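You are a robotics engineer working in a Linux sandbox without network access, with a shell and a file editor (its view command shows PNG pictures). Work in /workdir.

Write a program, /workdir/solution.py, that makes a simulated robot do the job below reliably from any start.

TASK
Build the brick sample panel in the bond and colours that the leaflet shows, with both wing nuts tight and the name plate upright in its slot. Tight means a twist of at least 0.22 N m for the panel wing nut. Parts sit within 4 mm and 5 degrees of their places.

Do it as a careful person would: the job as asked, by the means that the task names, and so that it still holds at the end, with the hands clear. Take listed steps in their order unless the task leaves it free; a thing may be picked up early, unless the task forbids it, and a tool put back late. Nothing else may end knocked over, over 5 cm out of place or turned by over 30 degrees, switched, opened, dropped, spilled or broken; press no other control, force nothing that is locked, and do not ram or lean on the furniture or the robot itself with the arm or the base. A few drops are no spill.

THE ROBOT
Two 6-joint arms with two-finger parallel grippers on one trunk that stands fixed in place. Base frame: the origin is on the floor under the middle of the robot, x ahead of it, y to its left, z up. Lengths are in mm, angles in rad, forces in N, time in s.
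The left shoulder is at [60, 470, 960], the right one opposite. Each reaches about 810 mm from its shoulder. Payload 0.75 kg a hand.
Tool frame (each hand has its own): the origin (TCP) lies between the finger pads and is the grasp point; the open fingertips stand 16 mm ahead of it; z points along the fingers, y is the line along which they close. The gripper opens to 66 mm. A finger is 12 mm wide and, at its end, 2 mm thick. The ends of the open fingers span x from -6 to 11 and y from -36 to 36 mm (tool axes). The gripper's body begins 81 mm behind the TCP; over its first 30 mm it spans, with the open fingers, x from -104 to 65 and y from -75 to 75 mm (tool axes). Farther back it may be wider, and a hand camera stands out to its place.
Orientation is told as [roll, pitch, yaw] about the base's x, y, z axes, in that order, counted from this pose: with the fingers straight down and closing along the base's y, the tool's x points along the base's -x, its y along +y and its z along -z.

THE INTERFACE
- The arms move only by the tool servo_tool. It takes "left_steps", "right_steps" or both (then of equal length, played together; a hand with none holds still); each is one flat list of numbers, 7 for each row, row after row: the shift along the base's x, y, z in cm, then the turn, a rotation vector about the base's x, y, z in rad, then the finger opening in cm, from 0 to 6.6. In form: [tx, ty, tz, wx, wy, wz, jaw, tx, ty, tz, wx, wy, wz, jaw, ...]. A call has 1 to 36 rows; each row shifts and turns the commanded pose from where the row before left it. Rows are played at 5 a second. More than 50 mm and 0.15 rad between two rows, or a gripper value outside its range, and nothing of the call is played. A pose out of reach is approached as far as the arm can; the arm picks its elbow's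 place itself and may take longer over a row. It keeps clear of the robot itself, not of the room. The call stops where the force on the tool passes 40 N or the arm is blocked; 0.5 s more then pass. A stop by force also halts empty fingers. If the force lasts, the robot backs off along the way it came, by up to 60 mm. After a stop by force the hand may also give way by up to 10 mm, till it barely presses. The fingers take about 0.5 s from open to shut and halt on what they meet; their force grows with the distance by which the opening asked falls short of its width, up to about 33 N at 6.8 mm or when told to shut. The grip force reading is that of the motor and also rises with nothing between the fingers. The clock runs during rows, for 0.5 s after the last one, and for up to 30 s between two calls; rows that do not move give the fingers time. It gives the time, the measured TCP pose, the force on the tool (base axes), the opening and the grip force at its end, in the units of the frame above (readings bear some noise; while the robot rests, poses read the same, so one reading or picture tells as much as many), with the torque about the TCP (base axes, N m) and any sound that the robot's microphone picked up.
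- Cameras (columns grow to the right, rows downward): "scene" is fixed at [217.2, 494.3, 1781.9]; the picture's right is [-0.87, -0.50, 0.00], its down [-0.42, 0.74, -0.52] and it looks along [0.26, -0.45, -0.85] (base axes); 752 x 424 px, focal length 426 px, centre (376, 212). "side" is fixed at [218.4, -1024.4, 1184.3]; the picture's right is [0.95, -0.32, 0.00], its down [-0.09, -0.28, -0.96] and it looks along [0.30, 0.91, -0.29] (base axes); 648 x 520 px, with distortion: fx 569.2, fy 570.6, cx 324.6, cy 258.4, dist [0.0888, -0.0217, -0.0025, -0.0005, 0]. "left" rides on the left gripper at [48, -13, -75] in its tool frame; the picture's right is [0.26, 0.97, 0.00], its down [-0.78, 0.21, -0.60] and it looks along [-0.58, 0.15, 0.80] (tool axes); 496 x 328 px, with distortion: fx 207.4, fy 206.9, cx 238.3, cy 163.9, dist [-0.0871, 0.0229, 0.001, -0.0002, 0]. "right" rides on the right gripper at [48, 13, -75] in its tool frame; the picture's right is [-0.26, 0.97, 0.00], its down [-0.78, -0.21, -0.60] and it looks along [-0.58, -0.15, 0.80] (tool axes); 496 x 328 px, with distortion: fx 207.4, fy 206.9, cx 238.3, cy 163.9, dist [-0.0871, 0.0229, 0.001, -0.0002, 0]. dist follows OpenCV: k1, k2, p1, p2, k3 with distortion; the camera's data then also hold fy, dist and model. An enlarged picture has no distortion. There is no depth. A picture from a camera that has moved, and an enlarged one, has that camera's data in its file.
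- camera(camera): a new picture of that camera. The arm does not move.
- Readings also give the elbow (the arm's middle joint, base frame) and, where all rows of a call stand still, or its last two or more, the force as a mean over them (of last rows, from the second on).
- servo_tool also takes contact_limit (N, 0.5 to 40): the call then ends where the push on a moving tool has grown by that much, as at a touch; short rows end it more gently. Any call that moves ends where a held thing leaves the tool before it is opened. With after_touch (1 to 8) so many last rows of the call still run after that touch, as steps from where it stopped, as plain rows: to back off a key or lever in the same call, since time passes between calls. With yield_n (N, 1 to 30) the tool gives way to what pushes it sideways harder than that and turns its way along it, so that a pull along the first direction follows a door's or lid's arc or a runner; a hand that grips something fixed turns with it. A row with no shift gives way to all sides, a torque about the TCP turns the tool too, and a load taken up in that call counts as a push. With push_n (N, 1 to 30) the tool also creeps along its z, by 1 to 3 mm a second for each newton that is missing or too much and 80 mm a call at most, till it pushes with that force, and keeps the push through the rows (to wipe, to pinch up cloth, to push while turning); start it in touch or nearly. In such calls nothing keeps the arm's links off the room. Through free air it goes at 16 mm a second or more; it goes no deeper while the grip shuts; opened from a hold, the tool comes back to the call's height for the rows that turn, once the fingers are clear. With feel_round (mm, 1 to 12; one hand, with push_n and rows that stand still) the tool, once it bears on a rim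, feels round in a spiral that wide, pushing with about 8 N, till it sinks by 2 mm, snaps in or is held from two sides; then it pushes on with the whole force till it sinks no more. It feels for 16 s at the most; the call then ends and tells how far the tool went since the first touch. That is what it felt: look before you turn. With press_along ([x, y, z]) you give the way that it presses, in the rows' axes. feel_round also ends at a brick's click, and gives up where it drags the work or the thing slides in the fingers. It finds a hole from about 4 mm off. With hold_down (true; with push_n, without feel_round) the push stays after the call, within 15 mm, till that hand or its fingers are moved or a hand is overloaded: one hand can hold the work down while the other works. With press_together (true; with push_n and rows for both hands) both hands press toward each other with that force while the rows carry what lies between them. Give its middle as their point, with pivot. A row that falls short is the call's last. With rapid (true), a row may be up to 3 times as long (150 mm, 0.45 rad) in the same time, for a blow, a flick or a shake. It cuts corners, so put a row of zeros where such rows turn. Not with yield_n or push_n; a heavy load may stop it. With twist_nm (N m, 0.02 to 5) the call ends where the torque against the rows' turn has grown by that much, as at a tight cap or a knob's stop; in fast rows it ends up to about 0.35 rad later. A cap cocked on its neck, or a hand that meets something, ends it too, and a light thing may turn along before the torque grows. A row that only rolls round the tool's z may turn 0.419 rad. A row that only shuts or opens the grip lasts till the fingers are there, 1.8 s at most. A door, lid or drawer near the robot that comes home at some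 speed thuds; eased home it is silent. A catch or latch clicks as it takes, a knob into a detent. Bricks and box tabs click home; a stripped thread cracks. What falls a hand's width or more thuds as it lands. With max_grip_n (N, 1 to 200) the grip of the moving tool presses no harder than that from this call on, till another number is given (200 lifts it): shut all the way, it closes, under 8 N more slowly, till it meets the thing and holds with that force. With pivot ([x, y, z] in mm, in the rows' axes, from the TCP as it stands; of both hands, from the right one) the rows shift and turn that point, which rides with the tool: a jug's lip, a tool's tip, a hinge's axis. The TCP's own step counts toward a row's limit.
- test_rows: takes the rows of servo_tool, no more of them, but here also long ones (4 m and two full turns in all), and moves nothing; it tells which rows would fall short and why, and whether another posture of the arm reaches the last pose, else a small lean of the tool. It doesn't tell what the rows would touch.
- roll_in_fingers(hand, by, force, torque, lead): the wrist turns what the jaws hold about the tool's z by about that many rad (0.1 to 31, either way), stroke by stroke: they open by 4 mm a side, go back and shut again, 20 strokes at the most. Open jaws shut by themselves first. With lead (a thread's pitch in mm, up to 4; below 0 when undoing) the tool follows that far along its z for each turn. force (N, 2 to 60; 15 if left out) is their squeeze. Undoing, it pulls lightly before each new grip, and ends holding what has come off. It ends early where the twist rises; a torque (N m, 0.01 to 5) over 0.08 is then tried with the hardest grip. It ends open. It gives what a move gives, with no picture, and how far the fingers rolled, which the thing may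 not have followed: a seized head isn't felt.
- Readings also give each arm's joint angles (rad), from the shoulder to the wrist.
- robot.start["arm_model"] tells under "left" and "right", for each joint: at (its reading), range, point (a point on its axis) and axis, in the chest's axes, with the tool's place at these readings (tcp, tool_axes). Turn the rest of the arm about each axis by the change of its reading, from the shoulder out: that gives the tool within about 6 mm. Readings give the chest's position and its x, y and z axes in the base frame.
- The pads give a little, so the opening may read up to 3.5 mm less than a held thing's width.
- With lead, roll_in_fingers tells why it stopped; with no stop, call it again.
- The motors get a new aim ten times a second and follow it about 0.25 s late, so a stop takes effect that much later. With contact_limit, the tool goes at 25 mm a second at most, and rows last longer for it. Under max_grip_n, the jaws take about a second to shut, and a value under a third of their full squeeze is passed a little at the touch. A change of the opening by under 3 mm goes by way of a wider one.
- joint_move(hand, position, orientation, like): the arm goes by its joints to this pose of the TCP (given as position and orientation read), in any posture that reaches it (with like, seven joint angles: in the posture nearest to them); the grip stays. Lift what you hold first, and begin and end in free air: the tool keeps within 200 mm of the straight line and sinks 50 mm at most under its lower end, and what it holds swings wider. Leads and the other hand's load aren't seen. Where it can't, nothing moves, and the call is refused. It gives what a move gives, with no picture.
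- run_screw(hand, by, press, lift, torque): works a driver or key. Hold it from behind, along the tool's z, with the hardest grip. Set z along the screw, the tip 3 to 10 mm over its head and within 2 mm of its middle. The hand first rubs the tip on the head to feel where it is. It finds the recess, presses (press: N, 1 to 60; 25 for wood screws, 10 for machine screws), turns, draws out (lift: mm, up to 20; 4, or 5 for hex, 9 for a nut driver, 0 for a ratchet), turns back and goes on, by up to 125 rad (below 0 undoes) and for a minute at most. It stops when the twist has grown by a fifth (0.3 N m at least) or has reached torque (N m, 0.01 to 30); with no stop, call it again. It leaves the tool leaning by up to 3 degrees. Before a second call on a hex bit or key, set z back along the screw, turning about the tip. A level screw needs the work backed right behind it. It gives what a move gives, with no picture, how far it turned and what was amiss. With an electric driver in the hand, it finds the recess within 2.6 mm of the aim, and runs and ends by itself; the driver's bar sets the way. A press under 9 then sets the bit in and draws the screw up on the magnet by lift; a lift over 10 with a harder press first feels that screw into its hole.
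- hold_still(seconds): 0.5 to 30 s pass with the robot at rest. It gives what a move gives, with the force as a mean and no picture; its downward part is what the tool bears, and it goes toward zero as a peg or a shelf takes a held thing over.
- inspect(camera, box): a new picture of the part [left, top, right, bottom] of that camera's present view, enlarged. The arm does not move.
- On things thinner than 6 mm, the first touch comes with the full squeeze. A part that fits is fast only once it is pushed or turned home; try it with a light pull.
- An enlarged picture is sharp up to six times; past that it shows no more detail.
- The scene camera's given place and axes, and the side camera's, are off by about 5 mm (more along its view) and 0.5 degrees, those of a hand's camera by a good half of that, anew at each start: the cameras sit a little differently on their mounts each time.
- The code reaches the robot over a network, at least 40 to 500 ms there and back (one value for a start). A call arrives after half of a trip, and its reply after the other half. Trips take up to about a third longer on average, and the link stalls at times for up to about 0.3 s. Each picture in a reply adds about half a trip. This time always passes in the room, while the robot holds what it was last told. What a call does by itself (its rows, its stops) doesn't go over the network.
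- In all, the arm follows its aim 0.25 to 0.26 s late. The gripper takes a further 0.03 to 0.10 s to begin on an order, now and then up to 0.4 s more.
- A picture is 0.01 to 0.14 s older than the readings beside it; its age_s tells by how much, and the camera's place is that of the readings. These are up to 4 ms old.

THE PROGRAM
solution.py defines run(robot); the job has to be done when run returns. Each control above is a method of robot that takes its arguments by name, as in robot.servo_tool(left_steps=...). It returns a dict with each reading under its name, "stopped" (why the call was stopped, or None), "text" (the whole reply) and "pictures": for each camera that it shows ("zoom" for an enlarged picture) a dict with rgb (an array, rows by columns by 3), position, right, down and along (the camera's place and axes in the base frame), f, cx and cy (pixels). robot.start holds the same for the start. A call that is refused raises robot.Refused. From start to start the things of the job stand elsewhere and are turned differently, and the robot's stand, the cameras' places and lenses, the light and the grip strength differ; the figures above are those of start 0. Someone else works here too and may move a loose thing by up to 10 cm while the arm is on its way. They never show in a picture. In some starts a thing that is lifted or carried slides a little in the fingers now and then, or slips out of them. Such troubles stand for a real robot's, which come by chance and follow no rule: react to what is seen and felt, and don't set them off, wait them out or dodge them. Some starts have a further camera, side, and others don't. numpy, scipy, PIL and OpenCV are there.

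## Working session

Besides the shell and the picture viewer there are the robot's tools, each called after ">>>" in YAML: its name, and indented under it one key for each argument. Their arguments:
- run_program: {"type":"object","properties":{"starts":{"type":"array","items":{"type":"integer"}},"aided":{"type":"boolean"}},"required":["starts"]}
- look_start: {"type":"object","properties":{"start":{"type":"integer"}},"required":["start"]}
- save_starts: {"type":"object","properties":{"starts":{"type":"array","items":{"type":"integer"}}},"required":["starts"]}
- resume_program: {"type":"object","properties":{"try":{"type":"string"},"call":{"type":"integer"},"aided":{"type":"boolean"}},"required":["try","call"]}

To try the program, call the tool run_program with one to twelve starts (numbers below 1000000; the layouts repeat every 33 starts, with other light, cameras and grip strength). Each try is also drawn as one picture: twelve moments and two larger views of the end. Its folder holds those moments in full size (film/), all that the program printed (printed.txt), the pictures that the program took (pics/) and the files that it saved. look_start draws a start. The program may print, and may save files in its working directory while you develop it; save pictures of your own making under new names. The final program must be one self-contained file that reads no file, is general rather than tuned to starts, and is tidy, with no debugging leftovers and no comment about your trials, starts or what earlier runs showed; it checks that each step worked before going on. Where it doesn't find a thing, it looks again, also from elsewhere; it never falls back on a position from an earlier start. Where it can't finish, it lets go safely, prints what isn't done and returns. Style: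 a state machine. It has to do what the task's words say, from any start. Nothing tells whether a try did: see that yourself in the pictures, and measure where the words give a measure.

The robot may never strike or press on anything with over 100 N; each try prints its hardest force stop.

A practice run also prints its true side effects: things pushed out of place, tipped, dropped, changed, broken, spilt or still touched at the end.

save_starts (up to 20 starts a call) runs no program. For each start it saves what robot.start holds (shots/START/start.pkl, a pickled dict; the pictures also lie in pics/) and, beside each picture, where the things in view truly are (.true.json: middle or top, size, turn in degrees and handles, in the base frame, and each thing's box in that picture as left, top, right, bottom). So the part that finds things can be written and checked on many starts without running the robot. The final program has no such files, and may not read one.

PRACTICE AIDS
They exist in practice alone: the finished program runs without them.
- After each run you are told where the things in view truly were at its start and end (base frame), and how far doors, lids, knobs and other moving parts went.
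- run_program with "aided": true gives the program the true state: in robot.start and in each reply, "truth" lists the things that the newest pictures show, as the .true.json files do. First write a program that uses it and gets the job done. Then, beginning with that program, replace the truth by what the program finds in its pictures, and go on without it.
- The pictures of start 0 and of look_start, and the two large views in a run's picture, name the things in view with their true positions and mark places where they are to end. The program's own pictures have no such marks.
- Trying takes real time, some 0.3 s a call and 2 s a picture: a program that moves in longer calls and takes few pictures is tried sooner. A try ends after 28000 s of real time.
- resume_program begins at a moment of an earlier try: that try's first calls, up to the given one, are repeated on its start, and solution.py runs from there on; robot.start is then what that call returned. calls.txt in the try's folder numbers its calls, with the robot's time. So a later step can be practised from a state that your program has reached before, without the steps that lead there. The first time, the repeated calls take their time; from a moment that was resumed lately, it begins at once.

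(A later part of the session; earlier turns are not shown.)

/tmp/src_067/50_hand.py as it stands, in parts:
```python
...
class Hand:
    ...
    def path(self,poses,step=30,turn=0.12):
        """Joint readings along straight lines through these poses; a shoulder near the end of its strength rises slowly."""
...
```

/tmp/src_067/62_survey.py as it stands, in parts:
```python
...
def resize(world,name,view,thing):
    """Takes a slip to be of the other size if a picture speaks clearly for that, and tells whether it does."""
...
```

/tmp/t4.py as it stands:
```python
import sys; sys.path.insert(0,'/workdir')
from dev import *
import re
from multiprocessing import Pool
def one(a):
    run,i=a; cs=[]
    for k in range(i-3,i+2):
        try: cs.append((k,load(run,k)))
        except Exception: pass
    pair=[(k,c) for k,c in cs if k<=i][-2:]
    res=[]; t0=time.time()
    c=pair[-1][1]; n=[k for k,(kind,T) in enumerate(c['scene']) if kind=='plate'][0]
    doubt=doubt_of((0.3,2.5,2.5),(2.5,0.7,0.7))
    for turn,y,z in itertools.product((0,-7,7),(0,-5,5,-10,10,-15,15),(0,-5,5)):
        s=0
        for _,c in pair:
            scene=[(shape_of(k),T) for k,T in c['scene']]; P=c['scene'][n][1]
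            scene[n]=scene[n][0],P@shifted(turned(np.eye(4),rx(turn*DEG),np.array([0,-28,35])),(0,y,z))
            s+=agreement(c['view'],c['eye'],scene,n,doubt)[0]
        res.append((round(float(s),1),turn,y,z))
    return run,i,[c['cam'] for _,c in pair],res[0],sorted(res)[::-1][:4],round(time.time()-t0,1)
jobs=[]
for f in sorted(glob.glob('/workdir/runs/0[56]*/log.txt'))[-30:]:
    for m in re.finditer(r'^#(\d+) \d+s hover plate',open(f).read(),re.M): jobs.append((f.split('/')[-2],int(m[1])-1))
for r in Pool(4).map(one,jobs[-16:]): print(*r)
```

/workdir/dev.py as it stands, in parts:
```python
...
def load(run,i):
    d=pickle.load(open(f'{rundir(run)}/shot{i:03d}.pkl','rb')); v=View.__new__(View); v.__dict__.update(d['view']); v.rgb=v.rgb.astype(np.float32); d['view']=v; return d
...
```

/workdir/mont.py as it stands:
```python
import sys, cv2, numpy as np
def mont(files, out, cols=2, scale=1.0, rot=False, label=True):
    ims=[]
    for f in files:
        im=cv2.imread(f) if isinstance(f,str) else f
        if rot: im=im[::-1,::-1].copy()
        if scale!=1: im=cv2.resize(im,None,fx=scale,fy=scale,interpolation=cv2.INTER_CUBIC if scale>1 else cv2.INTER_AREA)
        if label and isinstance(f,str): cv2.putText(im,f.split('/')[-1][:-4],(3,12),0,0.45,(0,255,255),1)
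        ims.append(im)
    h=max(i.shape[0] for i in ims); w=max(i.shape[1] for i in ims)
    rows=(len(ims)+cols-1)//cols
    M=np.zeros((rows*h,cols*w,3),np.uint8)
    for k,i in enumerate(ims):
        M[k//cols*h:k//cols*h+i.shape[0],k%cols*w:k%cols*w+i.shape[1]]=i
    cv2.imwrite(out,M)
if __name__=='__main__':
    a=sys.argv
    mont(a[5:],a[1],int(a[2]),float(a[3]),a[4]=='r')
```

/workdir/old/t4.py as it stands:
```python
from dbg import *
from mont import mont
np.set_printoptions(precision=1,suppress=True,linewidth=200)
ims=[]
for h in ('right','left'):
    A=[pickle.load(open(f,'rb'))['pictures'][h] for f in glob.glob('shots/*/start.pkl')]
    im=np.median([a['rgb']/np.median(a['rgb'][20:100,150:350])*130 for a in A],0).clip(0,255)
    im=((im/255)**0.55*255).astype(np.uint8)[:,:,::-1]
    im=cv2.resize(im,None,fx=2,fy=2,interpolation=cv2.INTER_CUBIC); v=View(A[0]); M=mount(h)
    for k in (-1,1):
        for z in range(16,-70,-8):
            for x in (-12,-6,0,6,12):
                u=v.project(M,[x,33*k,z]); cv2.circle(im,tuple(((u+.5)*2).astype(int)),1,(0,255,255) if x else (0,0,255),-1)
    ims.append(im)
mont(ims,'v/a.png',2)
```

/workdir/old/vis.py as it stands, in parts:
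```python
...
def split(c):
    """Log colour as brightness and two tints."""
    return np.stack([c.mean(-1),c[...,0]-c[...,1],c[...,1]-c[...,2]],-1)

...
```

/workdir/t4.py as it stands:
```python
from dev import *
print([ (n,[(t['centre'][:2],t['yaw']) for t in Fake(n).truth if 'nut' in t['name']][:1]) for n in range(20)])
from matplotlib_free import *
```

```bash
cd /workdir && python3 - <<'EOF'
s=open('/tmp/t4.py').read()
s=s.replace("""r'^#(\\d+) \\d+s hover plate'""","""r'look (\\d+) right.*\\n#\\d+ \\d+s hover plate'""").replace("int(m[1])-1","int(m[1])").replace("[-30:]","").replace("jobs[-16:]","jobs[-28:]")
open('/tmp/t4.py','w').write(s)
EOF
OMP_NUM_THREADS=1 python3 /tmp/t4.py; sed -n 709,760p runs/065_start150/log.txt | grep -v " look " | cut -c1-150
```

```text
051_start21 233 ['left', 'right'] (41.3, 0, 0, 0) [(41.9, 0, 0, -5), (41.3, 0, 0, 0), (41.0, 0, 5, 0), (38.7, 0, 5, -5)] 2.1
051_start21 240 ['left', 'right'] (40.6, 0, 0, 0) [(40.6, 0, 0, 0), (38.6, 0, 5, 0), (37.3, 0, 0, 5), (37.2, 0, 5, 5)] 1.6
052_start22 202 ['left', 'right'] (20.8, 0, 0, 0) [(20.8, 0, 0, 0), (18.8, 0, 0, 5), (17.9, 0, 5, 5), (17.3, 0, -5, 5)] 2.1
053_start23 206 ['left', 'right'] (23.6, 0, 0, 0) [(23.6, 0, 0, 0), (22.5, 0, -5, 0), (21.7, 0, 5, 0), (21.5, 0, -5, 5)] 1.6
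054_start24 216 ['left', 'right'] (34.0, 0, 0, 0) [(34.0, 0, 5, 5), (34.0, 0, 0, 0), (33.9, 0, 5, 0), (32.0, 0, 0, 5)] 2.1
054_start25 195 ['left', 'right'] (36.2, 0, 0, 0) [(36.2, 0, 0, 0), (35.5, 0, 5, 0), (35.3, 0, 5, 5), (35.1, 0, 0, 5)] 1.7
056_start103 248 ['left', 'right'] (32.5, 0, 0, 0) [(32.5, 0, 0, 0), (32.1, 0, 5, 0), (31.8, 0, -5, 0), (31.6, 0, 0, -5)] 1.8
056_start111 202 ['left', 'right'] (32.8, 0, 0, 0) [(32.8, 0, 0, 0), (30.3, 0, 0, -5), (29.5, 0, 5, 0), (28.9, 0, 5, -5)] 1.6
056_start115 210 ['left', 'right'] (30.8, 0, 0, 0) [(30.8, 0, 0, 0), (28.7, 0, 5, 0), (27.6, 0, 0, 5), (27.5, 0, 0, -5)] 1.4
058_start135 211 ['left', 'right'] (41.7, 0, 0, 0) [(41.7, 0, 0, 0), (38.6, 0, 0, 5), (37.7, 0, 5, 5), (36.9, 0, 5, 0)] 1.7
058_start142 209 ['left', 'right'] (28.3, 0, 0, 0) [(29.6, 0, 0, -5), (28.3, 0, 0, 0), (28.2, 0, 0, 5), (26.2, 0, 5, -5)] 1.7
061_start101 26 ['left', 'right'] (39.6, 0, 0, 0) [(39.6, 0, 0, 0), (39.3, 0, 5, 5), (39.3, 0, 5, 0), (36.5, 0, 0, 5)] 1.6
061_start111 33 ['left', 'right'] (39.3, 0, 0, 0) [(39.3, 0, 0, 0), (37.7, 0, 0, -5), (36.3, 0, 5, 0), (35.8, 0, -5, -5)] 1.5
062_start111 16 ['left', 'right'] (43.4, 0, 0, 0) [(43.4, 0, 0, 0), (40.6, 0, 0, -5), (38.2, 0, -5, 0), (38.1, 0, 5, 5)] 1.7
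063_start100 20 ['left', 'right'] (48.5, 0, 0, 0) [(48.5, 0, 0, 0), (45.4, 0, 5, 0), (45.4, 0, 0, 5), (45.2, 0, 5, 5)] 1.5
063_start103 20 ['left', 'right'] (34.2, 0, 0, 0) [(35.3, 0, 0, 5), (34.2, 0, 0, 0), (33.4, 0, -5, 0), (33.0, 0, -5, 5)] 1.7
063_start116 20 ['left', 'right'] (40.6, 0, 0, 0) [(40.6, 0, 0, 0), (39.3, 0, -5, 0), (39.1, 0, 5, 0), (38.1, 0, 0, -5)] 1.2
063_start132 20 ['left', 'right'] (47.2, 0, 0, 0) [(47.2, 0, 0, 0), (44.9, 0, 5, 0), (44.8, 0, 0, 5), (44.5, 0, -5, 0)] 1.6
064_start132 228 ['left', 'right'] (44.0, 0, 0, 0) [(44.0, 0, 0, 0), (43.5, 0, 5, 5), (43.2, 0, 5, 0), (43.2, 0, 0, 5)] 1.7
064_start134 201 ['left', 'right'] (35.7, 0, 0, 0) [(37.0, 0, -5, 5), (36.4, 0, 0, 5), (35.7, 0, 0, 0), (34.5, 7, -5, 5)] 1.8
064_start141 200 ['left', 'right'] (37.5, 0, 0, 0) [(37.5, 0, 0, 0), (35.8, 0, 5, 0), (33.9, 0, 0, -5), (33.2, 0, -5, 0)] 1.7
065_start143 204 ['left', 'right'] (37.9, 0, 0, 0) [(37.9, 0, 0, 0), (37.0, 0, 0, 5), (34.9, 0, -5, 0), (34.4, 0, 5, 5)] 1.5
065_start150 211 ['left', 'right'] (32.8, 0, 0, 0) [(32.8, 0, 0, 5), (32.8, 0, 0, 0), (31.9, 0, 5, 5), (30.3, 0, -5, 0)] 1.7
065_start150 217 ['left', 'right'] (38.1, 0, 0, 0) [(38.1, 0, 0, 0), (37.1, 0, 5, 5), (36.9, 0, 0, 5), (36.2, 0, 5, 0)] 1.7
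065_start150 223 ['left', 'right'] (38.7, 0, 0, 0) [(38.7, 0, 0, 0), (37.8, 0, -5, -5), (37.6, 0, 0, -5), (37.0, 0, 5, 0)] 1.3
#621 947s hover plate est [566.8 -1.0 804.7] yaw 1.9 tilt 28.3 | true [566 -6 803] 2.0 29
#624 950s REOPENED left 0.43 0.51
#626 953s corner [-2.1 -5.6 8.3 108.0 -1.9 4.8]
#626 953s  right [550.7 -37.1 797.4] q [0.73 0.90 1.18 0.01 0.43 2.10] F [7.1 4.8 0.0] M [-0.06 0.11 0.01] gap 2.5 33.0
#627 955s slid [-1.8 -5.3 -0.6 99.1 -2.0 4.9]
#627 955s  right [550.7 -46.1 797.2] q [0.71 0.87 1.23 0.03 0.40 2.07] F [6.0 5.5 -0.8] M [-0.10 0.07 0.04] gap 2.5 33.1
#628 957s level [-1.4 -0.9 -0.4 99.6 -3.3 -3.1]
#628 957s  right [551.7 -42.3 795.0] q [0.74 0.90 1.16 -0.16 0.49 2.27] F [-1.8 -0.3 0.8] M [0.23 -0.17 0.03] gap 2.5 33.1
#630 957s seen [-1.8 -1.4 -0.5 99.5 -1.2 -1.2]
#630 957s  plate est [562.1 -7.2 777.2] yaw 0.0 tilt 29.3 | true [562 -11 774] 0.0 30
#633 959s hover plate est [562.6 -3.8 794.2] yaw 2.0 tilt 28.4 | true [561 -8 794] 2.0 29
#637 964s corner [1.2 -2.2 8.0 107.7 1.0 8.0]
#637 964s  right [553.5 -37.8 800.2] q [0.72 0.89 1.19 0.06 0.42 2.05] F [6.6 4.5 0.0] M [-0.09 0.01 0.01] gap 2.5 33.1
#638 966s slid [-1.6 -4.9 -0.4 99.3 -2.1 4.9]
#638 966s  right [551.2 -46.2 797.3] q [0.70 0.88 1.23 0.09 0.41 2.01] F [7.4 6.9 0.1] M [-0.01 0.02 0.00] gap 2.5 33.2
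#639 968s level [-1.0 -0.4 -0.5 99.5 -3.1 -2.9]
#639 968s  right [552.3 -42.6 795.4] q [0.73 0.90 1.16 -0.11 0.49 2.22] F [-2.8 -3.4 2.5] M [0.15 -0.15 -0.01] gap 2.5 32.9
#640 968s REOPENED left 0.32 0.47
#641 968s seen [-1.5 -1.2 -0.8 99.2 -1.1 -1.4]
#641 968s  plate est [562.5 -7.5 777.3] yaw 0.1 tilt 28.9 | true [562 -11 774] 0.0 29
#644 971s hover plate est [563.2 -3.5 796.2] yaw 2.3 tilt 28.3 | true [562 -8 794] 2.0 28
#650 978s corner [-1.7 -5.0 7.3 107.0 -0.9 6.0]
#650 978s  right [551.1 -38.9 797.9] q [0.72 0.89 1.19 0.05 0.42 2.06] F [4.7 4.4 -0.1] M [-0.05 0.09 -0.02] gap 2.5 32.9
#651 980s slid [-1.8 -5.4 0.7 100.4 -3.9 3.2]
#651 980s  right [550.9 -45.6 794.9] q [0.71 0.88 1.23 0.07 0.40 2.03] F [7.6 7.2 0.0] M [0.01 -0.01 0.04] gap 2.5 32.9
#652 982s level [-0.9 -0.5 -0.4 99.6 -4.2 -4.3]
#652 982s  right [552.5 -43.0 793.7] q [0.73 0.91 1.15 -0.12 0.49 2.23] F [-2.6 -3.4 2.1] M [0.13 -0.17 -0.01] gap 2.5 33.0
#653 982s REOPENED left 0.35 0.44
#654 982s seen [0.4 0.4 0.6 100.6 -5.2 -6.1]
#654 982s  plate est [564.1 -6.1 773.0] yaw 0.3 tilt 29.4 | true [562 -11 774] 0.0 29
#658 986s RELOCATED 2 [21.6 17.5 24.1 -2.1 -2.2]
#658 986s REOPENED right 0.4 0.45
#658 986s located plate [5.1 4.4]
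#658 986s dropped plate est [573.1 -5.4 769.2] yaw 0.4 tilt 0.8 | true [573 -10 768] 0.0 0
```

```bash
cd /workdir && sed -i 's/\bn\[0\]/cnt[0]/g; s/^n=\[0\]/cnt=[0]/' /tmp/t5.py && OMP_NUM_THREADS=1 python3 /tmp/t5.py 2>&1 | grep -v "^ \|^$" | cut -c1-120; grep -c dbg solution.py; cp -r src /tmp/src_068
```

```text
===== 2 {} [620. -10.]
Trouble: the name plate does not go into its slot
Traceback (most recent call last):
lib.Trouble: the name plate does not go into its slot
Trouble: the name plate does not go into its slot
Traceback (most recent call last):
lib.Trouble: the name plate does not go into its slot
sim 711 looks 246 cpu 15 picks 21 ['half red', 'DRAW']
0
```

>>> run_program:
  starts: [32,229,224,225]

```text
start 32: the program ran to its end; ended at 1924 s after 978 calls; force stops 0; side effects: none; picture: runs/068_start32/film.png
truly, at the start (base frame, mm): brick slip middle [363.0, 347.0, 768.0], turned -91.0 degrees; brick slip middle [403.0, -412.0, 768.0], turned -87.0 degrees; joint rail middle [348.0, -1.0, 746.0], turned -90.0 degrees; half brick slip middle [540.0, 287.0, 768.0], turned -90.0 degrees; brick slip middle [342.0, -368.0, 768.0], turned -81.0 degrees; half brick slip middle [606.0, 328.0, 768.0], turned -91.0 degrees; joint rail middle [405.0, -16.0, 746.0], turned -89.0 degrees; brick slip middle [463.0, 338.0, 768.0], turned -85.0 degrees; brick slip middle [478.0, -385.0, 768.0], turned -88.0 degrees; joint rail middle [460.0, -33.0, 746.0], turned -89.0 degrees; half brick slip middle [537.0, -314.0, 768.0], turned -94.0 degrees; brick slip middle [415.0, 345.0, 768.0], turned -90.0 degrees; half brick slip middle [613.0, -363.0, 768.0], turned -105.0 degrees; joint rail middle [529.0, -4.0, 746.0], turned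 -95.0 degrees; name plate middle [640.0, 325.0, 768.0], turned -90.0 degrees; panel wing nut middle [592.0, -467.0, 751.0], turned -69.0 degrees
truly, at the end (base frame, mm): brick slip middle [620.0, 93.0, 908.0], turned -90.0 degrees; brick slip middle [620.0, -113.0, 908.0], turned -90.0 degrees; joint rail middle [620.0, -10.0, 814.0], turned -90.0 degrees; half brick slip middle [620.0, 144.0, 845.0], turned -90.0 degrees; brick slip middle [620.0, -9.0, 845.0], turned -90.0 degrees; half brick slip middle [620.0, -164.0, 845.0], turned -90.0 degrees; joint rail middle [620.0, -11.0, 877.0], turned -90.0 degrees; brick slip middle [620.0, 93.0, 782.0], turned -90.0 degrees; brick slip middle [620.0, -113.0, 782.0], turned -90.0 degrees; joint rail middle [620.0, -11.0, 940.0], turned -90.0 degrees; half brick slip middle [620.0, 144.0, 971.0], turned -90.0 degrees; brick slip middle [621.0, -9.0, 971.0], turned -90.0 degrees; half brick slip middle [620.0, -164.0, 971.0], turned -90.0 degrees; joint rail middle [620.0, -10.0, 1003.0], turned -90.0 degrees; name plate middle [573.0, -11.0, 768.0], turned -90.0 degrees; panel wing nut middle [620.0, -219.0, 1017.0], turned -103.0 degrees
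Trouble: the half red has left the fingers
Trouble: the half red has left the fingers
Trouble: the full red is not as it was seen
Trouble: the half red is not between the fingers
Trouble: no plate is found

start 229: the program ran to its end; ended at 1838 s after 876 calls; force stops 1, the hardest at 40 N; side effects: none; picture: runs/068_start229/film.png
truly, at the start (base frame, mm): brick slip middle [339.0, 337.0, 768.0], turned -96.0 degrees; brick slip middle [408.0, -414.0, 768.0], turned -87.0 degrees; joint rail middle [335.0, -10.0, 746.0], turned -89.0 degrees; half brick slip middle [538.0, 314.0, 768.0], turned -94.0 degrees; brick slip middle [325.0, -367.0, 768.0], turned -90.0 degrees; half brick slip middle [599.0, 297.0, 768.0], turned -87.0 degrees; joint rail middle [407.0, -33.0, 746.0], turned -91.0 degrees; brick slip middle [468.0, 336.0, 768.0], turned -83.0 degrees; brick slip middle [479.0, -379.0, 768.0], turned -91.0 degrees; joint rail middle [462.0, -8.0, 746.0], turned -91.0 degrees; half brick slip middle [532.0, -321.0, 768.0], turned -93.0 degrees; brick slip middle [416.0, 363.0, 768.0], turned -93.0 degrees; half brick slip middle [589.0, -322.0, 768.0], turned -93.0 degrees; joint rail middle [519.0, -18.0, 746.0], turned -92.0 degrees; name plate middle [640.0, 325.0, 768.0], turned -90.0 degrees; panel wing nut middle [573.0, -463.0, 751.0], turned -104.0 degrees
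truly, at the end (base frame, mm): brick slip middle [620.0, 93.0, 908.0], turned -90.0 degrees; brick slip middle [620.0, -113.0, 908.0], turned -90.0 degrees; joint rail middle [620.0, -11.0, 814.0], turned -90.0 degrees; half brick slip middle [620.0, 144.0, 845.0], turned -90.0 degrees; brick slip middle [620.0, -9.0, 845.0], turned -90.0 degrees; half brick slip middle [620.0, -164.0, 845.0], turned -90.0 degrees; joint rail middle [620.0, -10.0, 877.0], turned -90.0 degrees; brick slip middle [620.0, 92.0, 782.0], turned -90.0 degrees; brick slip middle [620.0, -113.0, 782.0], turned -90.0 degrees; joint rail middle [620.0, -11.0, 940.0], turned -90.0 degrees; half brick slip middle [620.0, 144.0, 971.0], turned -90.0 degrees; brick slip middle [621.0, -9.0, 971.0], turned -90.0 degrees; half brick slip middle [620.0, -164.0, 971.0], turned -90.0 degrees; joint rail middle [621.0, -11.0, 1003.0], turned -90.0 degrees; name plate middle [572.0, -11.0, 768.0], turned -90.0 degrees; panel wing nut middle [620.0, -219.0, 1017.0], turned -180.0 degrees
Trouble: the left hand has met something
Trouble: the nut is not where it was

start 224: the program ran to its end; ended at 1893 s after 965 calls; force stops 1, the hardest at 40 N; side effects: none; picture: runs/068_start224/film.png
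truly, at the start (base frame, mm): brick slip middle [340.0, 368.0, 768.0], turned -89.0 degrees; brick slip middle [420.0, -370.0, 768.0], turned -83.0 degrees; joint rail middle [345.0, -19.0, 746.0], turned -89.0 degrees; half brick slip middle [527.0, 297.0, 768.0], turned -98.0 degrees; brick slip middle [355.0, -363.0, 768.0], turned -90.0 degrees; half brick slip middle [714.0, 281.0, 768.0], turned -98.0 degrees; joint rail middle [410.0, -10.0, 746.0], turned -90.0 degrees; brick slip middle [451.0, 344.0, 768.0], turned -90.0 degrees; brick slip middle [472.0, -378.0, 768.0], turned -91.0 degrees; joint rail middle [464.0, -18.0, 746.0], turned -91.0 degrees; half brick slip middle [525.0, -335.0, 768.0], turned -90.0 degrees; brick slip middle [392.0, 363.0, 768.0], turned -84.0 degrees; half brick slip middle [596.0, -361.0, 768.0], turned -75.0 degrees; joint rail middle [534.0, -46.0, 746.0], turned -90.0 degrees; name plate middle [640.0, 325.0, 768.0], turned -90.0 degrees; panel wing nut middle [607.0, -468.0, 751.0], turned -98.0 degrees
truly, at the end (base frame, mm): brick slip middle [620.0, 93.0, 908.0], turned -90.0 degrees; brick slip middle [620.0, -113.0, 908.0], turned -90.0 degrees; joint rail middle [620.0, -10.0, 814.0], turned -90.0 degrees; half brick slip middle [621.0, 144.0, 845.0], turned -90.0 degrees; brick slip middle [621.0, -10.0, 845.0], turned -90.0 degrees; half brick slip middle [621.0, -164.0, 845.0], turned -90.0 degrees; joint rail middle [620.0, -11.0, 877.0], turned -90.0 degrees; brick slip middle [620.0, 93.0, 782.0], turned -90.0 degrees; brick slip middle [620.0, -113.0, 782.0], turned -90.0 degrees; joint rail middle [620.0, -10.0, 940.0], turned -90.0 degrees; half brick slip middle [621.0, 144.0, 971.0], turned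 -90.0 degrees; brick slip middle [621.0, -9.0, 971.0], turned -90.0 degrees; half brick slip middle [620.0, -164.0, 971.0], turned -90.0 degrees; joint rail middle [621.0, -10.0, 1003.0], turned -90.0 degrees; name plate middle [572.0, -11.0, 768.0], turned -90.0 degrees; panel wing nut middle [620.0, -219.0, 1017.0], turned -180.0 degrees
Trouble: the rail is not between the fingers

start 225: the program ran to its end; ended at 1462 s after 835 calls; force stops 0; side effects: none; picture: runs/068_start225/film.png
truly, at the start (base frame, mm): brick slip middle [358.0, 356.0, 768.0], turned -89.0 degrees; brick slip middle [402.0, -397.0, 768.0], turned -90.0 degrees; joint rail middle [353.0, -40.0, 746.0], turned -91.0 degrees; half brick slip middle [520.0, 325.0, 768.0], turned -118.0 degrees; brick slip middle [349.0, -397.0, 768.0], turned -84.0 degrees; half brick slip middle [609.0, 332.0, 768.0], turned -93.0 degrees; joint rail middle [404.0, 12.0, 746.0], turned -91.0 degrees; brick slip middle [457.0, 341.0, 768.0], turned -91.0 degrees; brick slip middle [464.0, -402.0, 768.0], turned -87.0 degrees; joint rail middle [456.0, -50.0, 746.0], turned -92.0 degrees; half brick slip middle [517.0, -342.0, 768.0], turned -97.0 degrees; brick slip middle [411.0, 385.0, 768.0], turned -94.0 degrees; half brick slip middle [582.0, -317.0, 768.0], turned -86.0 degrees; joint rail middle [520.0, 17.0, 746.0], turned -86.0 degrees; name plate middle [640.0, 325.0, 768.0], turned -90.0 degrees; panel wing nut middle [522.0, -452.0, 751.0], turned -90.0 degrees
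truly, at the end (base frame, mm): brick slip middle [620.0, 93.0, 782.0], turned -90.0 degrees; brick slip middle [620.0, -113.0, 908.0], turned -90.0 degrees; joint rail middle [620.0, -10.0, 814.0], turned -90.0 degrees; half brick slip middle [620.0, 144.0, 845.0], turned -89.0 degrees; brick slip middle [620.0, -10.0, 845.0], turned -90.0 degrees; half brick slip middle [620.0, -163.0, 845.0], turned -90.0 degrees; joint rail middle [620.0, -10.0, 877.0], turned -90.0 degrees; brick slip middle [620.0, 93.0, 908.0], turned -90.0 degrees; brick slip middle [620.0, -113.0, 782.0], turned -90.0 degrees; joint rail middle [620.0, -10.0, 940.0], turned -90.0 degrees; half brick slip middle [621.0, 144.0, 971.0], turned -90.0 degrees; brick slip middle [621.0, -10.0, 971.0], turned -90.0 degrees; half brick slip middle [620.0, -164.0, 971.0], turned -90.0 degrees; joint rail middle [621.0, -10.0, 1003.0], turned -90.0 degrees; name plate middle [572.0, -11.0, 768.0], turned -90.0 degrees; panel wing nut middle [620.0, -219.0, 1017.0], turned -179.0 degrees
Trouble: no plate is found
```

```bash
cd /workdir; cat src/76_nuts.py; cat runs/068_start32/printed.txt; cat src/62_survey.py
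```

```text
# A wing nut. No wrist gets above the rods, so a level hand swings round the rod, a quarter turn at a time,
# with the wings in turn along its fingers and across them.
SWING_LEAN,SWING,SWING_JAW,PITCH,MOST_STROKES=87*DEG,45*DEG,58.,1.25,50
TWIST,SOFT_GRIP,FULL_GRIP=0.3,16.,200.
def bend_wrist(hand,way,jaw):
    """Takes the wrist through its straight posture, in the free air near the hand's home."""
    if hand.wrist!=way:
        q=np.array([0.25,-0.25,2.05,0,0.3*hand.wrist,0]); hand.travel(hand.pose_at(q),jaw)
        hand.play(list(np.linspace(hand.q,hand.q*[1,1,1,1,-1,1],5)[1:]))
    if hand.wrist!=way: raise Trouble(f'the {hand.name} wrist does not bend over')
def rod_foot(hand): return apply(hand.world.base.pose,[0,hand.side*ROD_Y,0])
def facing(hand): return azimuth_to(hand,rod_foot(hand))
def at_wings(hand,swing,height):
    """The level tool round a nut whose underside is at this height, with its pads above the rod's tip."""
    foot=rod_foot(hand)
    return tool_with(pointing(facing(hand)+swing,SWING_LEAN),[FINGERTIP[0],0,-2],np.r_[foot[:2],max(height+22,foot[2]+ROD_TOP+9.5)])
def nut_grips(leans): return [tool_with(pointing(azimuth,lean*DEG),FINGERTIP-7*EZ,17*EZ) for lean in leans for azimuth in (0,np.pi)]
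def fallen_grips(nut):
    """Level grips across the wings of a nut that lies on its side, with the fingertips on the table; best from the wings' side."""
    grips,wings=[],apply(nut.pose,17*EZ)
    for lean,roll in itertools.product(np.array([45,38,30,15,0,-20])*DEG,(0,np.pi)):
        depth=(wings[2]-TABLE_Z+0.5-5.4*abs(np.sin(lean)))/np.cos(lean)
        grips.append(inverse(nut.pose)@tool_with(pointing(yaw_of(nut.pose),lean,roll),FINGERTIP-depth*EZ,wings))
    return grips
def hub_grips():
    return [top_grip(HUB_HEIGHT,HUB_HEIGHT-2-5.4*abs(np.sin(tilt)),tilt,side) for tilt in np.array([25,-25,40,-40,0])*DEG for side in (1,-1)]

class NutStep(Step):
    def __init__(self,world,name):
        super().__init__(world,'nut',f'the {name} wing nut'); self.hand=world.hands[name]; self.tight,self.idle_twists=False,[]
    def seat(self): return self.world.base.pose@place(0,self.hand.side*ROD_Y,course_floor(len(COURSES)))
    def focus(self): return rod_foot(self.hand)+ROD_TOP*EZ,90
    def height(self): return self.part.pose[2,3]-self.seat()[2,3]
    def fetch(self):
        nearest=min(self.stock(),key=lambda nut:norm(nut.pose[:3,3]-shoulder(self.hand.side)))
        grips=[grip for grip in nut_grips((48,52,42,36,30)) if self.swing_in(grip)>0]
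        self.part=fetch(self.hand,[nearest],grips,lambda hand:nut_grips((30,15,45,0))+hub_grips() if stands(nearest.pose) else fallen_grips(nearest))
    def on_rod(self,swing,z,grip=None):
        """The tool's pose when the nut in this grip, or the one that is held, is upright at z over the rod's tip."""
        tip=rod_foot(self.hand)+ROD_TOP*EZ; T=place(*tip+z*EZ)@(inverse(self.part.local) if grip is None else grip)
        return turned(T,rz(facing(self.hand)+swing-np.arctan2(T[1,2],T[0,2])),tip)
    def swing_in(self,grip):
        """How far to each side the hand can swing round the rod in this grip."""
        for swing in np.arange(30,5,-5)*DEG:
            poses=[self.on_rod(swing,z,grip) for z in (20,-8)]+[back(self.on_rod(-swing,-8,grip),distance) for distance in (0,45)]
            if self.hand.room_at(poses,54)>2: return swing
        return 0.
    def fit(self):
        self.start_on_rod(); self.run_down()
    def start_on_rod(self):
        world,hand,nut=self.world,self.hand,self.part; tip=rod_foot(hand)+ROD_TOP*EZ
        swing=self.swing_in(inverse(nut.local)); dbg.say('swing',swing/DEG)
        watch(hand.other,[tip,tip+30*EZ],tip+[-130,-170*hand.side,50],room_needed(hand,[self.on_rod(k*swing,z) for k in (-1,1) for z in (0,60)]))
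        hand.travel(self.on_rod(swing,20)); nut.loosen(pad_doubt(inverse(nut.local),2,5)); self.look(); dbg.say('nut',nut.pose[:3,3]-tip,tilt_of(nut.pose)/DEG,nut.match)
        for attempt in range(5):
            hand.settle(self.on_rod(swing,4),[nut.local[:3,3]],0.7,3); self.look(); dbg.say('nut',nut.pose[:3,3]-tip,tilt_of(nut.pose)/DEG,nut.match); hand.settle(self.on_rod(swing,3),[nut.local[:3,3]],0.7,2)
            hand.move(*(shifted(self.on_rod(swing,-9-attempt/2),shift) for shift in (0,*stirring(attempt))),step=3,touch=True); nut.loosen(pad_doubt(inverse(nut.local),1,3)); self.look(); dbg.say('nut',nut.pose[:3,3]-tip,tilt_of(nut.pose)/DEG,nut.match)
            if nut.pose[2,3]<tip[2]-1.5 and norm(nut.pose[:2,3]-tip[:2])<2.5: break
        else: raise Trouble('the wing nut does not go on its rod')
        hand.move(self.on_rod(-swing,-9),touch=True); dbg.state(hand,'turned')
        let_go(hand,place(*tip-6*EZ,yaw_of(nut.pose)),doubt_of((0.3,0.3,1.5),(1,1,6)),world.base)
        hand.grip(54); withdraw(hand,45,step=15,touch=True); self.look(); dbg.say('nut',nut.pose[:3,3]-tip,tilt_of(nut.pose)/DEG,nut.match)
    def run_down(self):
        """Spins the nut down till it stalls, and then turns it on slowly till its twist is felt."""
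        hand,nut=self.hand,self.part; stalled=self.tight=False
        hand.other.travel(home(hand.other)); bend_wrist(hand,-1,SWING_JAW)
        hand.travel(back(at_wings(hand,0,nut.pose[2,3]+5),60),SWING_JAW); self.find_nut(); hand.move(at_wings(hand,0,nut.pose[2,3]),step=20)
        for number in range(MOST_STROKES):
            if stalled:
                self.tight=self.tighten(); hand.grip(SWING_JAW,2,max_grip_n=FULL_GRIP); self.find_nut(); stalled=False
                if self.tight: break
            else:
                stalled=not self.spin(); hand.play([hand.q]*2+self.arc(SWING),SWING_JAW,max_grip_n=FULL_GRIP)
                if stalled or number%8==7:
                    lag=self.find_nut(); stalled=lag>10*DEG or stalled and self.height()<3
        withdraw(hand,60,step=20); bend_wrist(hand,1,SWING_JAW)
    def swing(self): return wrap(np.arctan2(*self.hand.pose[1::-1,2])-facing(self.hand))
    def wings(self):
        """A swing at which the wings lie along the fingers."""
        return yaw_of(self.part.pose)+np.pi/2-facing(self.hand)
    def joints_at(self,swing): return self.hand.joints_for(at_wings(self.hand,swing,self.part.pose[2,3]))
    def arc(self,end,turn=0.135):
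        qs=list(map(self.joints_at,np.linspace(self.swing(),end,int(abs(end-self.swing())/turn)+2)[1:]))
        if any(q is None for q in qs): raise Trouble(f'the {self.hand.name} hand cannot swing round the rod')
        return qs
    def twist(self): return self.hand.reading('wrist_torque')[2]
    def note_turn(self,turn):
        self.part.put(self.part.pose@place(0,0,turn*PITCH/2/np.pi,turn),doubt_of((0.2,0.2,0.5),(0.3,0.3,5)),self.world.base)
    def spin(self):
        """One quick stroke; tells whether the nut has followed. Along the wings a soft grip limits the twist, across them the pads slip."""
        hand=self.hand; square=wrap(self.wings()-25*DEG,np.pi/2)+25*DEG; along=abs(wrap(self.wings()-square,np.pi))<np.pi/4
        if abs(self.swing()-min(square,SWING))>5*DEG: hand.play(self.arc(min(square,SWING)))
        dbg.say('start',self.swing()/DEG,square/DEG,along,(hand.pose-at_wings(hand,self.swing(),self.part.pose[2,3]))[:3,3],np.array(hand.reading('wrist_torque'))*100)
        aims=[hand.aim]*2+hand.aims(self.arc(-SWING))[0][1:]
        most=TWIST if along or self.height()>1.2 else TWIST/2
        why=hand.send(aims+aims[-1:],[0]*(len(aims)+1),twist_nm=most,max_grip_n=SOFT_GRIP if along else FULL_GRIP); dbg.state(hand,f'end at {self.swing()/DEG:.0f} {why}')
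        if hand.gap<1:
            self.find()
            raise Trouble(f'the fingers have missed {self.name}')
        self.note_turn(self.swing()-square); followed=not why and (hand.gap<WING_THICK-0.15 if along else hand.gap>33)
        if followed: self.idle_twists.append(self.twist())
        return followed
    def tighten(self):
        """One stroke in small steps, in which the squeeze, too, turns the nut onward; tells whether the nut's twist was felt."""
        hand=self.hand; step=8*DEG; idle=np.median(self.idle_twists or [0.15])
        wide=next((swing for swing in (55*DEG,50*DEG) if all(self.joints_at(k*(swing+DEG)) is not None for k in (-1,1))),SWING)
        wings=(self.wings()+wide-step)%np.pi-wide+step; start=min(wings,wide); along=wings-start<55*DEG
        hand.play(self.arc(start)); hand.grip(0,max_grip_n=SOFT_GRIP if along else FULL_GRIP); dbg.state(hand,f'tighten {wings/DEG:.0f} {start/DEG:.0f} {idle}')
        for swing in np.linspace(start,-wide,int((start+wide)/step)+2)[1:]:
            hand.play(self.arc(swing,0.05),touch=True); dbg.state(hand,f'at {self.swing()/DEG:.0f}')
            if self.twist()-idle>TWIST: break
        self.note_turn(self.swing()-start-(wings-start)*(hand.gap<WING_THICK+4))
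        return self.twist()-idle>TWIST
    def find_nut(self):
        """Looks at the nut on its rod; gives the angle by which it is not where the hand has turned it."""
        world,hand,nut=self.world,self.hand,self.part; yaw=yaw_of(nut.pose); doubt=doubt_of((0.2,0.2,0.8),(0.3,0.3,5))
        poses=[place(*rod_foot(hand)[:2],max(nut.pose[2,3],self.seat()[2,3]),yaw+turn) for turn in np.arange(0,180,15)*DEG]
        nut.put(poses[0],doubt/2,world.base); world.locate(nut,poses,doubt,{hand.name:world.picture(hand.name)})
        dbg.say('height',self.height(),'lag',wrap(yaw_of(nut.pose)-yaw,np.pi)/DEG,nut.match); dbg.true(nut)
        return abs(wrap(yaw_of(nut.pose)-yaw,np.pi))
    def check(self): return self.tight and self.height()<3.5
    def passable(self): return self.tight
    def mend(self): self.run_down()
Trouble: the half red has left the fingers
Trouble: the half red has left the fingers
Trouble: the full red is not as it was seen
Trouble: the half red is not between the fingers
Trouble: no plate is found
# Finding the things of the job, at the start and whenever one is not where it was
STOCK=collections.Counter(('base','leaflet','plate','nut','nut')+('rail',)*len(COURSES)+sum(COURSES,()))
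LOOKOUTS=(('left',440,350),('left',620,290),('right',560,-120),('right',440,-370),('right',600,-370),('left',460,50))
Find=collections.namedtuple('Find','score votes model kind pose')
LARGE=('base','leaflet')
MODELS=(['base'],['rail'],['leaflet'],['full buff','half buff'],['plate in holder'],['plate'],['nut'])
def missing(world): return STOCK-collections.Counter(thing.kind for thing in world.things)
def family(kind): return kind.split()[0]
def hue_due(kind): return dict(base='grey',leaflet='grey',rail='grey',plate='yellow',nut='yellow').get(family(kind),kind.split()[-1])
def falls(kind):
    """The axes with which a thing may come to rest when it falls over: flat or propped on an edge, a nut on its side."""
    if kind=='nut': return [ry(NUT_FALLEN)]+[ry(-np.pi/2)@rz(roll*DEG) for roll in (0,-16,16)]
    return [ry(tilt*DEG) for tilt in (90,73,107)]*(kind=='plate' or family(kind) in ('full','half'))
def resting_poses(kind,fallen):
    """The poses in which a thing may rest on the table, as at the base frame's origin."""
    rests=[(np.eye(3),0.6 if kind in LARGE else np.pi/2)]*(fallen or kind!='plate')+[(R,np.pi if kind=='nut' else np.pi/2) for R in falls(kind)*fallen]
    return [on_table(kind,rz(yaw)@R) for R,most in rests for yaw in np.linspace(-most,most,int(2*most*shape_of(kind).high[1]/4.5)+1,endpoint=False)]
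def within(thing,point,axes=slice(3)):
    at=apply(inverse(thing.pose),point); return ((at>thing.shape.low)&(at<thing.shape.high))[axes].all()
def has_room(world,shape,pose):
    """Whether a model in this pose would be on the table and hardly reach into the known things."""
    middle,spared=apply(pose,shape.middle),[thing for thing in world.things if thing.kind in ('table','holder')]
    if not within(world.table,pose[:3,3],slice(2)): return False
    if not len(shape.balls): return True
    if any(within(thing,middle) for thing in world.things if thing not in spared): return False
    planes=world.obstacles(spared); outside=(planes[:,:,:3]@apply(pose,shape.balls[:,:3]).T+planes[:,:,3:]).max(1)
    return (shape.balls[:,3]-outside).max()<6
def search_in(world,name,view):
    """A search of as much of the table as a picture shows, or None if that is next to nothing."""
    eye=world.cameras[name].pose; grid=apply(world.table.pose,np.mgrid[-360:200:20,-600:601:20,0:1].reshape(3,-1).T)
    grid=grid[view.inside(view.project(eye,grid))&((grid-eye[:3,3])@eye[:3,2]>0),:2]
    return Search(view,eye,grid.min(0),grid.max(0)) if len(grid)>=20 else None
def slides(pose,reach):
    """A pose, and others up to reach from it along the thing's length, where only its ends tell them apart."""
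    return [pose@place(0,y,0) for y in sorted(np.arange(-(reach//6),reach//6+1)*6,key=abs)]
def likenesses(kind,pose,reach):
    """The slides of a pose and, for a fallen thing, the other ways in which it may lie there."""
    middle=apply(pose,shape_of(kind).middle)
    return slides(pose,reach)+[on_table(kind,rz(yaw_of(pose))@R,middle) for R in falls(kind) if not stands(pose)]
def resize(world,name,view,thing):
    """Takes a slip to be of the other size if a picture speaks clearly for that, and tells whether it does."""
    size,_,colour=thing.kind.partition(' '); other=('half ' if size=='full' else 'full ')+colour
    if other not in STOCK: return False
    number,scene=world.things.index(thing),world.scene()
    def rate(kind,pose):
        scene[number]=shape_of(kind),pose
        return agreement(view,world.cameras[name].pose,scene,number,lying(2,1.5,pose))
    (own,_,_),(score,match,pose)=(max((rate(kind,pose) for pose in slides(thing.pose,60)),key=lambda rated:rated[0]) for kind in (thing.kind,other))
    dbg.say('size',thing.kind,own,score,match)
    if score<max(own,0)+1.5 or match<0.35: return False
    thing.kind,thing.match=other,match; thing.put(pose,lying(3,1.5,pose)); dbg.say('RESIZED',other,pose[:3,3])
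    return True
def loose(world,kinds):
    """The things of these kinds that are neither built in nor held."""
    holders=[thing for thing in world.things if thing.kind=='holder']
    return [thing for thing in world.things if thing.kind in kinds and thing is not world.base and (thing.parent is None or thing.parent in holders)]

class Sight:
    """A picture of a survey, with the arms as they stood when it was taken."""
    def __init__(self,world,name,view):
        self.name,self.view,self.camera,self.hand=name,view,world.cameras[name],world.hands.get(name)
        self.q=self.hand and self.hand.q
        self.arms=[(part.shape,inverse(self.viewpoint())@part.pose) for hand in world.hands.values() for part in hand.parts()]
    def viewpoint(self): return self.hand.pose_at(self.q)@self.camera.local if self.hand else self.camera.pose
    def stage(self,things):
        """Takes note of the camera's pose, of the scene and of the edges of these things, as they are known now."""
        self.eye=self.viewpoint(); self.scene=[(thing.shape,thing.pose) for thing in things]+[(shape,self.eye@pose) for shape,pose in self.arms]
        self.taken=Pieces(self.view,self.eye,self.scene,range(len(self.scene)))
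    def hue(self,shape,pose): return hue_of(self.view,self.eye,[(shape,pose)]+self.scene,0)
    def verdict(self,shape,pose): return agreement(self.view,self.eye,[(shape,pose)]+self.scene,0,lying(2.5,120/shape.high[1],pose),self.taken)

class Survey:
    """Looks over the table with the scene camera, and then with the hands' cameras till two pictures vouch for each thing.
    A thing that is in doubt has to win its place again, against all that the newest picture suggests."""
    def __init__(self,world): self.world,self.sights,self.doubted,self.first=world,[],[],world.base not in world.things
    def run(self):
        world,lookouts=self.world,list(LOOKOUTS)
        for name in ('right','left'): world.hands[name].travel(parked(world.hands[name]),0)
        self.review('scene',world.mosaic(list(itertools.product((310,830),(-570,530),(TABLE_Z,TABLE_Z+60))),1.3))
        while lookouts and (self.first or missing(world) or self.unsure()):
            if not self.first: lookouts.sort(key=self.remoteness)
            name,x,y=lookouts.pop(0); hand=world.hands[name]; points=[[x+dx,y+dy,TABLE_Z+30] for dx in (-130,0,130) for dy in (-130,0,130)]
            if self.first and not lookouts:
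                for thing in loose(world,set(STOCK)-set(LARGE)): thing.votes=0
            hand.travel(viewpoint(hand,points,[min(x-110,420),0.9*y,1150],[],4),0); self.review(name,world.picture(name))
        for thing in self.doubted:
            if missing(world)[thing.kind] and has_room(world,thing.shape,thing.pose) and sum(sight.verdict(thing.shape,thing.pose)[0] for sight in self.sights)>-1: self.restore(thing); dbg.say('KEPT',thing.kind,thing.pose[:3,3])
        dbg.say('missing',dict(missing(world)),[thing.kind for thing in self.unsure()])
        if world.base not in world.things: raise Trouble("the panel's base is not found")
    def unsure(self): return [thing for thing in self.world.things if thing.votes<2 and (self.first or thing in loose(self.world,STOCK))]
    def remoteness(self,lookout): return min((math.dist(lookout[1:],thing.pose[:2,3]) for thing in self.unsure()+self.doubted),default=0)
    def review(self,name,view):
        """Learns from a picture, and searches it for the things that are missing or in doubt."""
        world,least=self.world,0.25 if name=='scene' else 0.38
        if world.learn(name,view,least_quality=least)<least and name!='scene' and world.base is not None: return
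        self.sights.append(Sight(world,name,view))
        for thing in loose(world,STOCK):
            if thing.match is not None and (resize(world,name,view,thing) or thing.match<0.27): thing.votes=0; dbg.say('doubtful',thing.kind,thing.pose[:3,3],thing.match)
        self.doubted[:0]=self.unsure(); world.things=[thing for thing in world.things if thing not in self.doubted]
        self.stage(); search=search_in(world,name,view) if missing(world) else None
        found=[thing for models in MODELS for thing in self.spot(models,search)]
        if found: world.learn(name,view,found)
    def wanted(self,model): return family(model) in map(family,missing(self.world)) and resting_poses(model,not self.first)
    def spot(self,models,search):
        """Fills the gaps in the stock with the likeliest places of these models, and yields the things that are new."""
        finds=[]
        for model in filter(self.wanted,models):
            poses=search.candidates(shape_of(model),self.wanted(model),80) if search else []
            poses=[find.pose for pose in poses if (find:=self.rate(model,pose,-1)).score>0]
            poses+=[(thing.parent or thing).pose for thing in self.doubted if family(thing.kind)==family(model)]
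            finds+=[self.rate(model,pose) for pose in poses]
        while finds:=sorted((find for find in finds if find.score>2 and self.wanted(find.model)),key=lambda find:find.score):
            find=finds.pop(); find=self.rate(find.model,find.pose)
            if find.score<=2 or finds and find.score<0.9*finds[-1].score: finds.append(find); continue
            poses=likenesses(find.model,find.pose,min(72,shape_of(find.model).high[1]))
            yield from self.take_in(max(find,*(self.rate(model,pose) for model in filter(self.wanted,models) for pose in poses),key=lambda find:find.score))
            self.stage()
    def stage(self):
        for sight in self.sights: sight.stage(self.world.things)
    def rate(self,model,pose,since=0):
        """The missing thing that a model near a pose would be; a picture speaks for a part only if it shows the right hue."""
        if not has_room(self.world,shape_of(model),pose): return Find(0,0,model,None,pose)
        sights=self.sights[since:]; hues=[hue_due(model) if model in LARGE else sight.hue(shape_of(model),pose) for sight in sights]
        kinds=[kind for kind in missing(self.world) if family(kind)==family(model) and hue_due(kind) in hues]
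        if not kinds: return Find(0,0,model,None,pose)
        kind=max(kinds,key=lambda kind:hues.count(hue_due(kind))); verdicts=[sight.verdict(shape_of(kind if ' ' in kind else model),pose) for sight in sights]
        scores=[score if hue==hue_due(kind) else min(score,0) for (score,_,_),hue in zip(verdicts,hues)]
        votes=sum(score>1.5 and match>0.3 for score,(_,match,_) in zip(scores,verdicts)); dbg.rated(kind,pose,verdicts,hues)
        return Find(sum(scores)*(votes>0)-8*(model in LARGE),votes,model,kind,verdicts[np.argmax(scores)][2])
    def restore(self,thing):
        """Makes a doubted thing a known one again, a plate together with its own holder."""
        if thing.parent is not None: self.world.things=[known for known in self.world.things if known.kind!='holder']+[thing.parent]
        self.world.things.append(thing)
    def take_in(self,find):
        """Adds a find to the known things, as the doubted thing that it bears out or else as new things, which are returned."""
        world,sight,(_,votes,model,kind,pose)=self.world,self.sights[-1],find
        for thing in self.doubted:
            if thing.kind==kind and norm(difference((thing.parent or thing).pose,pose)*np.repeat([1,thing.shape.high[1]],3))<7:
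                self.doubted.remove(thing); self.restore(thing); thing.votes=votes; dbg.say('again',kind,pose[:3,3],yaw_of(pose)/DEG,find.score,votes)
                return []
        things=[world.add_seen(kind if ' ' in kind else model,pose,sight.name,sight.view)]; dbg.say('found',kind,pose[:3,3],yaw_of(pose)/DEG,find.score,votes)
        if model=='plate in holder':
            world.things=[thing for thing in world.things if thing.kind!='holder']; things[0].kind='holder'
            things.append(world.add(kind,frame(p=HOLDER_FLOOR*EZ),doubt_of((0.4,0.7,0.2),(0.1,1,0.4)),things[0]))
        if model=='base': world.base=world.table.parent=things[0]; world.table.offset=np.eye(4)
        things[-1].votes=votes
        return things
```

```bash
cd /workdir && cat > endv.py <<'EOF'
import sys,glob,os,json,cv2,numpy as np
from mont import mont
ims=[]
for r in sys.argv[1:]:
    d=glob.glob(f'runs/{r}*')[0]; fs=sorted(glob.glob(d+'/pics/*.png'),key=lambda f:int(os.path.basename(f).split('_')[0]))
    meta=[json.load(open(f[:-3]+'json')) for f in fs]
    plate=[f for f,m in zip(fs,meta) if 'zoom' in f and 340<m['position'][0]<520 and m['position'][2]<930][-1]
    right=[f for f in fs if 'right' in f][-1]; left=[f for f in fs if 'left' in f][-1]
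    for f in (plate,right,left):
        im=cv2.resize(cv2.imread(f),(420,278)); m=meta[fs.index(f)]
        if m['down'][2]>0.1: im=im[::-1,::-1].copy()
        cv2.putText(im,r+' '+os.path.basename(f)[:-4],(3,12),0,0.45,(0,255,255),1); ims.append(im)
mont(ims,'v/a.png',3)
EOF
python3 endv.py 068_start32 068_start229 068_start224 068_start225
```

```text
(no output)
```

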